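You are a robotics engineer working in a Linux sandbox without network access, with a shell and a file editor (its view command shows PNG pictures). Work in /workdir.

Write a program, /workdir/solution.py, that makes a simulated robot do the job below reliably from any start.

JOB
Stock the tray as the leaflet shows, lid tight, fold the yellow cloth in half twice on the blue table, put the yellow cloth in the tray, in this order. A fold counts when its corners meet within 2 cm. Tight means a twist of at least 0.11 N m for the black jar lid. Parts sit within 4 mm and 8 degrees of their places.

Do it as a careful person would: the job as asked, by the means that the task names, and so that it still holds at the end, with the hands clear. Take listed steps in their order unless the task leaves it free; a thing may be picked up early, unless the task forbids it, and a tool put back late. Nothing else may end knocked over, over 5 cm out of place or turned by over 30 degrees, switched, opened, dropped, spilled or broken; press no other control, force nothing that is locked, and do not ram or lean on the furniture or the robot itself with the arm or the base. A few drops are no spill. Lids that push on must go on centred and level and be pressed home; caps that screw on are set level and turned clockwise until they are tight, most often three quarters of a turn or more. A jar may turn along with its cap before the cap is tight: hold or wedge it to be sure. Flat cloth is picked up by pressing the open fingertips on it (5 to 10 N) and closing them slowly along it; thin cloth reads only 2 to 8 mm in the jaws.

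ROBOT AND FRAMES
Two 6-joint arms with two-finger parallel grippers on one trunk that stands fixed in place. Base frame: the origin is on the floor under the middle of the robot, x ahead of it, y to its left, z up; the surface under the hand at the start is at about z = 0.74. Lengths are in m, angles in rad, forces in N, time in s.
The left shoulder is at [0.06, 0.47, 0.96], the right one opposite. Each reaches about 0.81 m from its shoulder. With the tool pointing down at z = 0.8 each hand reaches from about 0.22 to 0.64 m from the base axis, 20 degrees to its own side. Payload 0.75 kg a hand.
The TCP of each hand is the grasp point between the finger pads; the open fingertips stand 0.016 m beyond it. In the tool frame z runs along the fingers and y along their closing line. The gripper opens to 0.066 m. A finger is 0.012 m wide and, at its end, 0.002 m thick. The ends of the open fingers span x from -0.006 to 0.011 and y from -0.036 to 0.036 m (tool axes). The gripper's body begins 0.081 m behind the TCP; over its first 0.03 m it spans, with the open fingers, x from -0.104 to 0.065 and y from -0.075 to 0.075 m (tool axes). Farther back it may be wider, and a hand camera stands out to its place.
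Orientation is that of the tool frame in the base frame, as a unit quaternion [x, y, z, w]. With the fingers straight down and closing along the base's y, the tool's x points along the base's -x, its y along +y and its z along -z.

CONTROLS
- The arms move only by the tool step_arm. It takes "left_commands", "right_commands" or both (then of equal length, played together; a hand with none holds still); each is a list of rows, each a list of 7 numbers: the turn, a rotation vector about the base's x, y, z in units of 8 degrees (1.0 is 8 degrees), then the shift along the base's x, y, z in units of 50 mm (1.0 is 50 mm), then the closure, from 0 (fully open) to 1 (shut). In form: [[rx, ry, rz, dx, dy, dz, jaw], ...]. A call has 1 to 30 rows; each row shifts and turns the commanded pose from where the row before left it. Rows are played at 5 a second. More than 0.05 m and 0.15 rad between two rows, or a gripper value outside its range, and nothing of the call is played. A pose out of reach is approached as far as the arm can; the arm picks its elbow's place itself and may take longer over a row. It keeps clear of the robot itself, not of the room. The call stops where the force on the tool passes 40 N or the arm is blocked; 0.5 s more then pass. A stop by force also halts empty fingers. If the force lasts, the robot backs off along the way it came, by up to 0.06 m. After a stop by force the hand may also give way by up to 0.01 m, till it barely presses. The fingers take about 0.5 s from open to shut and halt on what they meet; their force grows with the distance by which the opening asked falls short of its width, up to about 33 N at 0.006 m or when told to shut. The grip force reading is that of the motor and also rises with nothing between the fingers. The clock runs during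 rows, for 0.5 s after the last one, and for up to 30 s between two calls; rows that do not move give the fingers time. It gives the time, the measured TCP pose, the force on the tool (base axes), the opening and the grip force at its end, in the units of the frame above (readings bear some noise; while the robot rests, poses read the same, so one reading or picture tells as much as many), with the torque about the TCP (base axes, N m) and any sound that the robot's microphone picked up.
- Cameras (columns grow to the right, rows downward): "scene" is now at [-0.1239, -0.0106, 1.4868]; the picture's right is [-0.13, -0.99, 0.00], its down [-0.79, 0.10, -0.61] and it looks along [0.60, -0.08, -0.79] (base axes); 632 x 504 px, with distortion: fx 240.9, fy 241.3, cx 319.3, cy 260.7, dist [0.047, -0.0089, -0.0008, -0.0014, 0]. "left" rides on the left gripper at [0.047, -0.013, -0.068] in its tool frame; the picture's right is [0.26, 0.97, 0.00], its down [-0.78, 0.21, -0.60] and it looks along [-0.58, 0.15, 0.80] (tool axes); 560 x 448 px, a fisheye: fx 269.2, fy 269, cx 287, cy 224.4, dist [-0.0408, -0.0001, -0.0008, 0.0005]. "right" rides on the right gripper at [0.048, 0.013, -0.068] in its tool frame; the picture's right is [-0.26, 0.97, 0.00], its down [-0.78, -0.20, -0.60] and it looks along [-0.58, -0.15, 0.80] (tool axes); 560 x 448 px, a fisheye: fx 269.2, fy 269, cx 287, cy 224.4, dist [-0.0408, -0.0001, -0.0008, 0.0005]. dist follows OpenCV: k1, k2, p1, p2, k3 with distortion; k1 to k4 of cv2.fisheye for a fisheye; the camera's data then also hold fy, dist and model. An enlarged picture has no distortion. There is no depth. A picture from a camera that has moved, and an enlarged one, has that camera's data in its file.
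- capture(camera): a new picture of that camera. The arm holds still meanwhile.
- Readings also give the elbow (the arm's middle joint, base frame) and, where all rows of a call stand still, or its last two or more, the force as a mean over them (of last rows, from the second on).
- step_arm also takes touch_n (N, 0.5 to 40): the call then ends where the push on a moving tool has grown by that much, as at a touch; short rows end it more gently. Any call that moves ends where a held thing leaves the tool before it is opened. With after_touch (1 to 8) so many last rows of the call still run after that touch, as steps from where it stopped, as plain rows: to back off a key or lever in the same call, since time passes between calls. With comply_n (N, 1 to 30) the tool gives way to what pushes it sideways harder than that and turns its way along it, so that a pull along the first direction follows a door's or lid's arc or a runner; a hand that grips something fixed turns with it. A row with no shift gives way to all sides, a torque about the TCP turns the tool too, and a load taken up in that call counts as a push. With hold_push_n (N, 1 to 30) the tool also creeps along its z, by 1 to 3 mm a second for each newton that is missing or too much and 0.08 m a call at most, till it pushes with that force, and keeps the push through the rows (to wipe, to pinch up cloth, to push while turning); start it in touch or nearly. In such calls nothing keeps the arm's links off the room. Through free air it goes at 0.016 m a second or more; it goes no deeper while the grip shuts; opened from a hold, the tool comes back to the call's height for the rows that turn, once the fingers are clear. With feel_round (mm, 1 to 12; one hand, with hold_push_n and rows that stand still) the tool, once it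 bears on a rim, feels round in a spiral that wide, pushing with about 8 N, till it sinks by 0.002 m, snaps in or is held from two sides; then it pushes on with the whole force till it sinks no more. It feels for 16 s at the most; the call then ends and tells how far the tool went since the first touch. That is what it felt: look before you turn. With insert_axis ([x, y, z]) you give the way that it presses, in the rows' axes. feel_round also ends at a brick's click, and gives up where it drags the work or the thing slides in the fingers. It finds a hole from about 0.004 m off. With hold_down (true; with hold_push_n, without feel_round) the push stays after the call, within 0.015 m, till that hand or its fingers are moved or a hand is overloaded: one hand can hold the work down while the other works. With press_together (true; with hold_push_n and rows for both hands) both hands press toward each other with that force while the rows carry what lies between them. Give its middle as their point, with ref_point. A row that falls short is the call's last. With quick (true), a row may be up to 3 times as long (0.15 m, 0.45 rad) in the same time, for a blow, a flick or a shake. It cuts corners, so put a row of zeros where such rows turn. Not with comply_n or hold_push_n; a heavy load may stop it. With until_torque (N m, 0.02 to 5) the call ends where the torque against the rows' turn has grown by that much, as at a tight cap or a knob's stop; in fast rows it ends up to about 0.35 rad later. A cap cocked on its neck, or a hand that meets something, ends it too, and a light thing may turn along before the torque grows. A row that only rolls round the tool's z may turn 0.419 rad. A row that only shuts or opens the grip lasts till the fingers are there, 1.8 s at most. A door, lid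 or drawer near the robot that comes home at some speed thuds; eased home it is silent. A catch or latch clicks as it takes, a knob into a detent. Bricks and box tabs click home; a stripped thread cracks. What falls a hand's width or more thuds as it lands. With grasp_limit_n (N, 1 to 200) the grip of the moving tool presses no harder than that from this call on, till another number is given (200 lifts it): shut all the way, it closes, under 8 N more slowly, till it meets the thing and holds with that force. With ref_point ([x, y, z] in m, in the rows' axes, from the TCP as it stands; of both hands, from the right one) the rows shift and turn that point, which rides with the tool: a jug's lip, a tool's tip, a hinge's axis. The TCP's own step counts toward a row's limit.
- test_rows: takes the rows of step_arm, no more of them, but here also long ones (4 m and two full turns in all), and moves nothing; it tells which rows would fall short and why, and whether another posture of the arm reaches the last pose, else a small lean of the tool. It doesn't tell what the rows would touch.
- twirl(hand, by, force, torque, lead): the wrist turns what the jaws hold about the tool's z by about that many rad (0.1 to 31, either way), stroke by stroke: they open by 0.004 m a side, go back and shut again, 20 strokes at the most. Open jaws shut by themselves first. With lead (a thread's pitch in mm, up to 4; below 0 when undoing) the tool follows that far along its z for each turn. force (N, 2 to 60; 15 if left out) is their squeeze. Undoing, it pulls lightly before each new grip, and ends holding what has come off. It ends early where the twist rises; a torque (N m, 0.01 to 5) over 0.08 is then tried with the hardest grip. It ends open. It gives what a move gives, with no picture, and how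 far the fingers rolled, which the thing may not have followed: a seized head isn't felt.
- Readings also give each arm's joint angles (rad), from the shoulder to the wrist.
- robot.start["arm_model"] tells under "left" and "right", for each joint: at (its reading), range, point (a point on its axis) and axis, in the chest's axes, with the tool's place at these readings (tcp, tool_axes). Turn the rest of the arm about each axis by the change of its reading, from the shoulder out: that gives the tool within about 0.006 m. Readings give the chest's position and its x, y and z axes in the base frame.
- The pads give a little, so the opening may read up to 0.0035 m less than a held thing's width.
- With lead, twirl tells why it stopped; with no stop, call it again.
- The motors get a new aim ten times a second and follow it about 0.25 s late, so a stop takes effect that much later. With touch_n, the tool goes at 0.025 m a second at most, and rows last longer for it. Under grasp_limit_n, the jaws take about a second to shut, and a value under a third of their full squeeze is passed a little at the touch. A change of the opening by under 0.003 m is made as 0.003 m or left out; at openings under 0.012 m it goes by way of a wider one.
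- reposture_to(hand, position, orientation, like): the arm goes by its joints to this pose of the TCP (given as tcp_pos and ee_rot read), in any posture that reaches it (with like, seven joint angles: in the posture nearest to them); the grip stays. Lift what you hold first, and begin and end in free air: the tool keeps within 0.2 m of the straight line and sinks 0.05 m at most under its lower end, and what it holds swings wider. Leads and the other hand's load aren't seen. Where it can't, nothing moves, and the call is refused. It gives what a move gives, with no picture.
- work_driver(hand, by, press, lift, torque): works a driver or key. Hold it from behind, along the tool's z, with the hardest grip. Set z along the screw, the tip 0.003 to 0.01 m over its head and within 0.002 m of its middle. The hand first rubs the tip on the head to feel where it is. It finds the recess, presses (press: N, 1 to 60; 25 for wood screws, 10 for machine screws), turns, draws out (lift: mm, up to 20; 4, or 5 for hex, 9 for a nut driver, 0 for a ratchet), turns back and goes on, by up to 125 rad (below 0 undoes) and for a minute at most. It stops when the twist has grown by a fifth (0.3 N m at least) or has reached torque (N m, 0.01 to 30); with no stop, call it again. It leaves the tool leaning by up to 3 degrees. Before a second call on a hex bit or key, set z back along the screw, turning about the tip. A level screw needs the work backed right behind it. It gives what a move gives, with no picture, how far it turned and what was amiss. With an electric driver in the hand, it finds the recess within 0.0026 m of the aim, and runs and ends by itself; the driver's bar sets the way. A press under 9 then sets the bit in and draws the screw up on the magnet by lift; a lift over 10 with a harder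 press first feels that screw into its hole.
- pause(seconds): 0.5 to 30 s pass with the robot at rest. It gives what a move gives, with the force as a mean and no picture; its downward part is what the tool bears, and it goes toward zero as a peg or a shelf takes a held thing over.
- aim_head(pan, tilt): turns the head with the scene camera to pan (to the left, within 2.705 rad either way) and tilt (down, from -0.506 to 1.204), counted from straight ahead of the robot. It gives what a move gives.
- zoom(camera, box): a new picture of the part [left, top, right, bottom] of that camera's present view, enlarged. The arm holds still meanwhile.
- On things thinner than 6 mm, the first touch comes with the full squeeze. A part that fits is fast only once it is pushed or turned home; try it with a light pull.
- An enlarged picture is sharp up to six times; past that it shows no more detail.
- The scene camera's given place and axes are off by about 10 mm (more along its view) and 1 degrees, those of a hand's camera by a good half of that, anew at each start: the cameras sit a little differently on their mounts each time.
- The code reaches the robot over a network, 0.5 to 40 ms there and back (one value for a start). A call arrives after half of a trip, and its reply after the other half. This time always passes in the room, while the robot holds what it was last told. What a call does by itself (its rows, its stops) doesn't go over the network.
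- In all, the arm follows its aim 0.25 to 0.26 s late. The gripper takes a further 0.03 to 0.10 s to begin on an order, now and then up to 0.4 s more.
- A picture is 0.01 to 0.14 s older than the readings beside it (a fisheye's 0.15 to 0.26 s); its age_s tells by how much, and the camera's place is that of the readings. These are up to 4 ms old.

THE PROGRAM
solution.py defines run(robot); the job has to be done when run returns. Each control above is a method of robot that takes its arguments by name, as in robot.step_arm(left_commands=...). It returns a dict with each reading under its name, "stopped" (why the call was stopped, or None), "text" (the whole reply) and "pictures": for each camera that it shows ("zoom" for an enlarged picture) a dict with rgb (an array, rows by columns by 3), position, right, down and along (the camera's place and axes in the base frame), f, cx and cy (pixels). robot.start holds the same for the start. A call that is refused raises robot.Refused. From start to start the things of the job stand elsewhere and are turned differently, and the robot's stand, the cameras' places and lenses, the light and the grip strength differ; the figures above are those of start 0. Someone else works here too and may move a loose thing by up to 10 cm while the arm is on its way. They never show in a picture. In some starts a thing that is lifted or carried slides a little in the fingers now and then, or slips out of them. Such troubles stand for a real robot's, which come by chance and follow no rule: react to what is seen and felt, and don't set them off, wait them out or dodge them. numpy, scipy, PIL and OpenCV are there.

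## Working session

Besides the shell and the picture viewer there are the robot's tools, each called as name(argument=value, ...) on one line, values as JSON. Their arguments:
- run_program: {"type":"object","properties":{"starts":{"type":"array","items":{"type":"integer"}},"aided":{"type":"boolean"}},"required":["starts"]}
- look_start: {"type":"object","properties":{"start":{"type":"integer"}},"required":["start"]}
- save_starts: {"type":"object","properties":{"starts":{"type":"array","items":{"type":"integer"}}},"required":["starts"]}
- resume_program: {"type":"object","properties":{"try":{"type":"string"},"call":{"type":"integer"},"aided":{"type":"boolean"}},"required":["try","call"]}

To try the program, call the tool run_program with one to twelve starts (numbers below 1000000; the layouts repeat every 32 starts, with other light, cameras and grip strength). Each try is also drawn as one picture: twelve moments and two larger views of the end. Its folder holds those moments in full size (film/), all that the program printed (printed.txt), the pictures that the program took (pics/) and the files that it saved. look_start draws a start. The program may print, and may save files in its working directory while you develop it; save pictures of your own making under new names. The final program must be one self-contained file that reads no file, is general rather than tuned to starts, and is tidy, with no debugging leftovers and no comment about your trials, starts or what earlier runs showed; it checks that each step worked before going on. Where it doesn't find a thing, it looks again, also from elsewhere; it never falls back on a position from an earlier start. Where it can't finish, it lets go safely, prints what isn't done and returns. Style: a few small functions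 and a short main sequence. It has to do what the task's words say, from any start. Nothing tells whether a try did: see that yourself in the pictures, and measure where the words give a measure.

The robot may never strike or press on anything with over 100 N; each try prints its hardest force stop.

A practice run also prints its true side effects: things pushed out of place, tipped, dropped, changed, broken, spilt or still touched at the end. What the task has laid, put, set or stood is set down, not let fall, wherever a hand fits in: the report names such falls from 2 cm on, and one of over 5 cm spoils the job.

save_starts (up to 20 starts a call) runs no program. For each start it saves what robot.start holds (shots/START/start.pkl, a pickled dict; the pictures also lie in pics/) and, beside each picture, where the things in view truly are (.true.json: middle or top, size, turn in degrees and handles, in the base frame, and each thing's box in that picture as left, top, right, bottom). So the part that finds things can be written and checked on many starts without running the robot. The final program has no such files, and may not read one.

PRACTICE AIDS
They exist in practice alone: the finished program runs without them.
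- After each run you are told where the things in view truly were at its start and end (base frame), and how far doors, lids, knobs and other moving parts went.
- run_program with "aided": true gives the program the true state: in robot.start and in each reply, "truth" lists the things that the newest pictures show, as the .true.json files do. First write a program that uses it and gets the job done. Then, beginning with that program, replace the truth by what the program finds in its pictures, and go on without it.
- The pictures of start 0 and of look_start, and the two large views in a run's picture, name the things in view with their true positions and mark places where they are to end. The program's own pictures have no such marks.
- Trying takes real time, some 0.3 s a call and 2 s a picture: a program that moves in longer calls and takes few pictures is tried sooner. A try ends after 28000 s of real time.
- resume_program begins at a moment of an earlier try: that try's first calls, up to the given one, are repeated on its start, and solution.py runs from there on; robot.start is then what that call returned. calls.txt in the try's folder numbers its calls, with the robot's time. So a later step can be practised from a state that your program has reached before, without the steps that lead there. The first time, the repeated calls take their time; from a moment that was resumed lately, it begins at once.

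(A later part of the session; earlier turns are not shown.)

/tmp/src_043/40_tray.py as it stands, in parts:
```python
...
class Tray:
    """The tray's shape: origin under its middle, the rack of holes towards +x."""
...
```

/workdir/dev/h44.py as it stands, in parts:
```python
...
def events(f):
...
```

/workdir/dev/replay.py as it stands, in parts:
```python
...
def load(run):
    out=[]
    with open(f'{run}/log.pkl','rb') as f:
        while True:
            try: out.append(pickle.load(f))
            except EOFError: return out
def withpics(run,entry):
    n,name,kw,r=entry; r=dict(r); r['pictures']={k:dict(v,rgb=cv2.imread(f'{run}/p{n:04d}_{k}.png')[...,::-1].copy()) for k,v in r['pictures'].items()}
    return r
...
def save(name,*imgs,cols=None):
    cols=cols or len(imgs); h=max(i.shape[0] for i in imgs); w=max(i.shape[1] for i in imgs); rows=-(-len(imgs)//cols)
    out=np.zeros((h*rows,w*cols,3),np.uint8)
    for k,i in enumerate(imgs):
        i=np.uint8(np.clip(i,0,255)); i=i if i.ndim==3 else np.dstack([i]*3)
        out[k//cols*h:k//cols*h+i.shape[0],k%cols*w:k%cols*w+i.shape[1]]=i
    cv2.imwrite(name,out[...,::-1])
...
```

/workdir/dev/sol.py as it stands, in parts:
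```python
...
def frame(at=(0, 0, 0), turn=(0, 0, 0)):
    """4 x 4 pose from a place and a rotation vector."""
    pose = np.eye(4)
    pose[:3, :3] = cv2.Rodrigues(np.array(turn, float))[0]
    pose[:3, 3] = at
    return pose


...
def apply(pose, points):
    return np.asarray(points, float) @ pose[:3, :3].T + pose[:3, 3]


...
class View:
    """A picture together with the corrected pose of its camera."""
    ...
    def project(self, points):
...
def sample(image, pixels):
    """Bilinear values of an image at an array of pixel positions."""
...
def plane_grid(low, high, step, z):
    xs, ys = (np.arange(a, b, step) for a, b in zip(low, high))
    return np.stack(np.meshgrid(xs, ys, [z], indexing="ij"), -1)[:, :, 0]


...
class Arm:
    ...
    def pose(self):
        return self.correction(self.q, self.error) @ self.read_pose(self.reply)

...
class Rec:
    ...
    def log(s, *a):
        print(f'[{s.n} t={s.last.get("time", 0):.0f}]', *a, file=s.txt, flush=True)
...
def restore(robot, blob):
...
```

View /tmp/m.png

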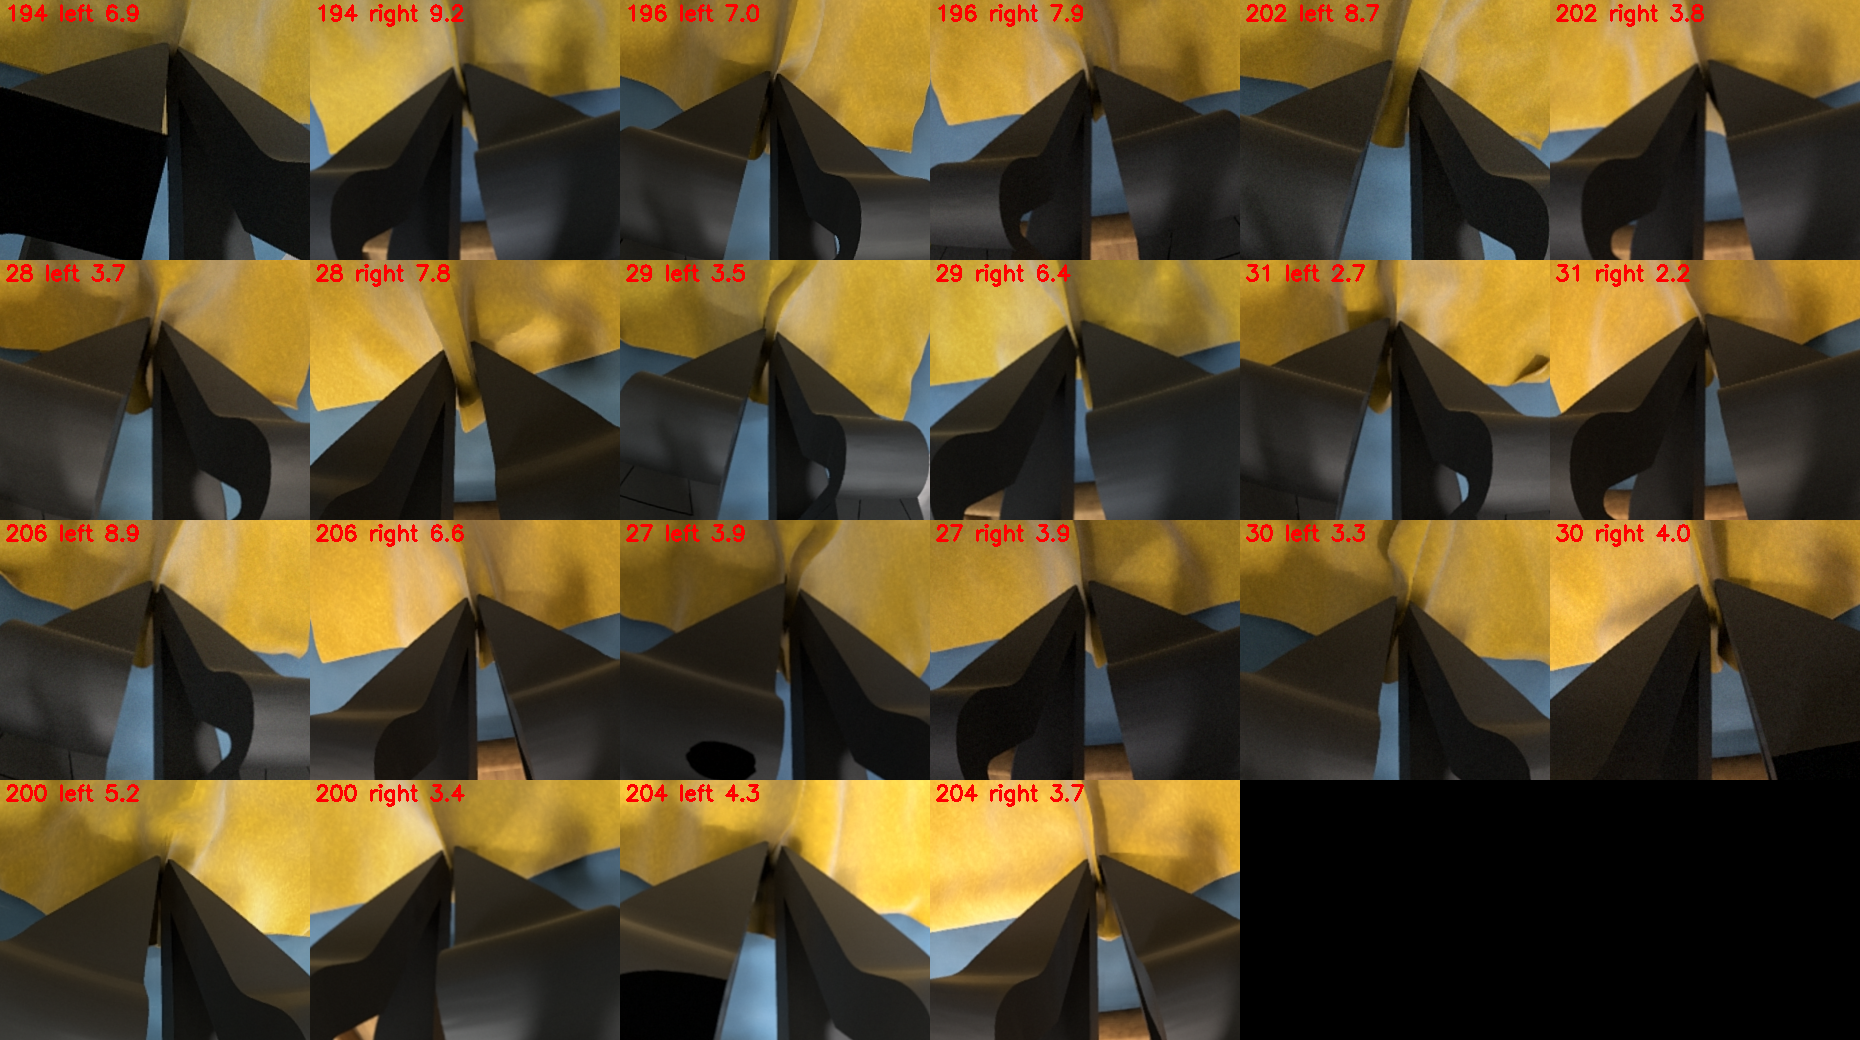

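```bash
cd /workdir; cat src/40_tray.py | head -60; cat > dev/intray.py <<'E'
from quad import *
imgs=[]
for run in sorted(sum([glob.glob(f'runs/{r}_start*') for r in sys.argv[1:]],[])):
    for e in [e for e in events(run+'/log.txt') if e[0]=='end']:
        b=restore(None,open(sorted(glob.glob(f'{run}/*.state'))[-1],'rb').read()); L={e[0]:e for e in load(run)}
        v=View(withpics(run,L[e[3]])['pictures']['zoom'],b.correction)
        g=apply(b.tray.pose@frame((*Tray.WELL,0)),plane_grid((-0.13,-0.13),(0.13,0.13),0.001,0.012)[::-1,::-1]); rgb=sample(v.smooth,v.project(g)); p=sample(v.plain,v.project(g))
        s=(p[...,1]-p[...,2])/(p.sum(-1)+15); print(run[5:],'cloth',np.percentile(s[100:160,100:160],[2,50]).round(2),'wood',np.percentile(np.r_[s[18:26,40:220],s[:10,40:220]],[50,95]).round(2),p[130,130].round(),p[22,130].round())
        imgs+=[rgb,np.clip(s/0.35,0,1)*255]
save('/tmp/m.png',*imgs[:36],cols=6)
E
python3 dev/intray.py 043 044
```

```text
# ---------------------------------------------------------------- the tray

class Tray:
    """The tray's shape: origin under its middle, the rack of holes towards +x."""

    HALF, HEIGHT, RACK = np.array([0.154, 0.12]), 0.03, 0.086
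    WELL, FLOOR = np.array([-0.034, 0.0]), 0.006  # middle and height of the open compartment's floor
    HOLES = {"jar": (0.080, 0.023), "spray": (0.010, 0.016), "roll-on": (-0.043, 0.0108), "stick": (-0.092, 0.0089)}

    def __init__(self, pose):
        self.pose = pose

    def hole(self, name):
        return apply(self.pose, (0.12, self.HOLES[name][0], self.HEIGHT))

    def edges(self, eye, reach):
        """Points, tangents, wood-side normals and pixel bias of the outline and, for a close fit, the rims."""
        parts, (x, y), rack = [], self.HALF, self.RACK

        def line(start, end, z, bias=0.0):
            points = np.linspace((*start, z), (*end, z), int(length(np.subtract(end, start)) / 0.006))[1:-1]
            inward = np.cross(UP, unit(points[-1] - points[0]))
            return points, np.tile(inward, (len(points), 1)), np.full(len(points), bias)

        corners = [(rack, -y), (x, -y), (x, y), (rack, y), (-x, y), (-x, -y), (rack, -y)]
        for i, ends in enumerate(zip(corners, corners[1:])):
            points, inward, bias = line(*ends, self.HEIGHT)
            ahead = (eye - points[0]) @ inward[0]
            if ahead < -0.01:
                parts.append((points * [1, 1, 0], 0 * inward + UP, bias))
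            if i < 3 and (ahead > 0 or reach < 9):
                parts.append((points, inward, bias))
            elif ahead > 0.01:  # a wall with a rounded top
                outward = unit(np.cross(np.cross(inward[0], UP), eye - points[0]))
                parts.append((points + 0.003 * (inward - UP + outward * np.sign(outward[2])), inward, bias))
        if reach < 9:
            parts.append(line((rack - 3e-4, y), (rack - 3e-4, -y), self.HEIGHT, 1.2))
            for centre, radius in self.HOLES.values():
                out = np.array([towards(a) for a in np.linspace(0, 360, int(radius * 1500), endpoint=False)])
                parts.append(((0.12, centre, self.HEIGHT) + radius * out, out, np.full(len(out), -0.3)))
        points, inward, bias, along = (np.concatenate(a) for a in zip(*[
            (p, n, b, np.gradient(p, axis=0)) for p, n, b in parts]))
        return points, unit(along), inward, bias

    @staticmethod
    def contrast(colours, edges, reach):
        red, blue = colours[..., 0], colours[..., 2]
        wood = red - 0.7 * blue if reach < 9 else 100 * (red - blue) / (red + blue + 20)
        return wood[:, 2:] - wood[:, :-2]

    def surface(self, step=0.007):
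        points = plane_grid(-self.HALF, self.HALF + 1e-6, step, self.HEIGHT).reshape(-1, 3)
        points[np.abs(points[:, :2] - self.WELL).max(1) < 0.112, 2] = self.FLOOR
        return apply(self.pose, points)

    def covers(self, points, margin=0.0):
        return np.all(np.abs(apply(inv(self.pose), points)[..., :2]) < self.HALF + margin, axis=-1)


def rough_tray(view):
043_start163 cloth [0.19 0.22] wood [0.13 0.13] [264. 241. 103.] [170. 136.  91.]
043_start171 cloth [0.2  0.23] wood [0.13 0.14] [256. 225.  88.] [165. 131.  88.]
043_start172 cloth [0.11 0.21] wood [0.13 0.14] [306. 271. 102.] [211. 170. 113.]
043_start175 cloth [0.16 0.24] wood [0.13 0.14] [259. 226.  85.] [161. 127.  83.]
043_start176 cloth [0.11 0.24] wood [0.13 0.14] [254. 228. 111.] [186. 151. 102.]
043_start177 cloth [0.21 0.24] wood [0.13 0.14] [296. 259. 103.] [192. 153. 103.]
043_start178 cloth [0.18 0.21] wood [0.14 0.14] [300. 275. 122.] [209. 168. 110.]
043_start180 cloth [0.16 0.24] wood [0.13 0.14] [302. 267. 114.] [187. 147.  99.]
043_start181 cloth [0.2  0.24] wood [0.13 0.13] [278. 247. 101.] [179. 143.  96.]
043_start185 cloth [0.2  0.22] wood [0.13 0.14] [289. 271. 117.] [197. 160. 108.]
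043_start186 cloth [0.21 0.23] wood [0.13 0.14] [283. 257. 108.] [195. 158. 104.]
044_start194 cloth [0.2  0.23] wood [0.13 0.14] [286. 248. 101.] [175. 140.  92.]
044_start196 cloth [0.2  0.24] wood [0.13 0.14] [288. 252. 109.] [177. 140.  93.]
044_start200 cloth [0.14 0.23] wood [0.13 0.14] [234. 210.  72.] [155. 124.  83.]
044_start202 cloth [0.2  0.24] wood [0.13 0.14] [273. 243.  97.] [177. 140.  94.]
044_start204 cloth [0.16 0.2 ] wood [0.13 0.14] [245. 236. 108.] [169. 136.  92.]
044_start206 cloth [0.19 0.24] wood [0.13 0.14] [281. 247.  83.] [180. 142.  94.]
044_start27 cloth [0.18 0.24] wood [0.13 0.14] [300. 259.  98.] [183. 144.  96.]
044_start28 cloth [0.2  0.23] wood [0.14 0.14] [299. 268. 117.] [195. 154. 101.]
044_start29 cloth [0.19 0.22] wood [0.13 0.13] [279. 252. 111.] [182. 144.  97.]
044_start30 cloth [0.19 0.24] wood [0.13 0.14] [296. 267. 106.] [183. 146.  99.]
044_start31 cloth [0.2  0.24] wood [0.13 0.14] [272. 238.  87.] [165. 130.  88.]
```

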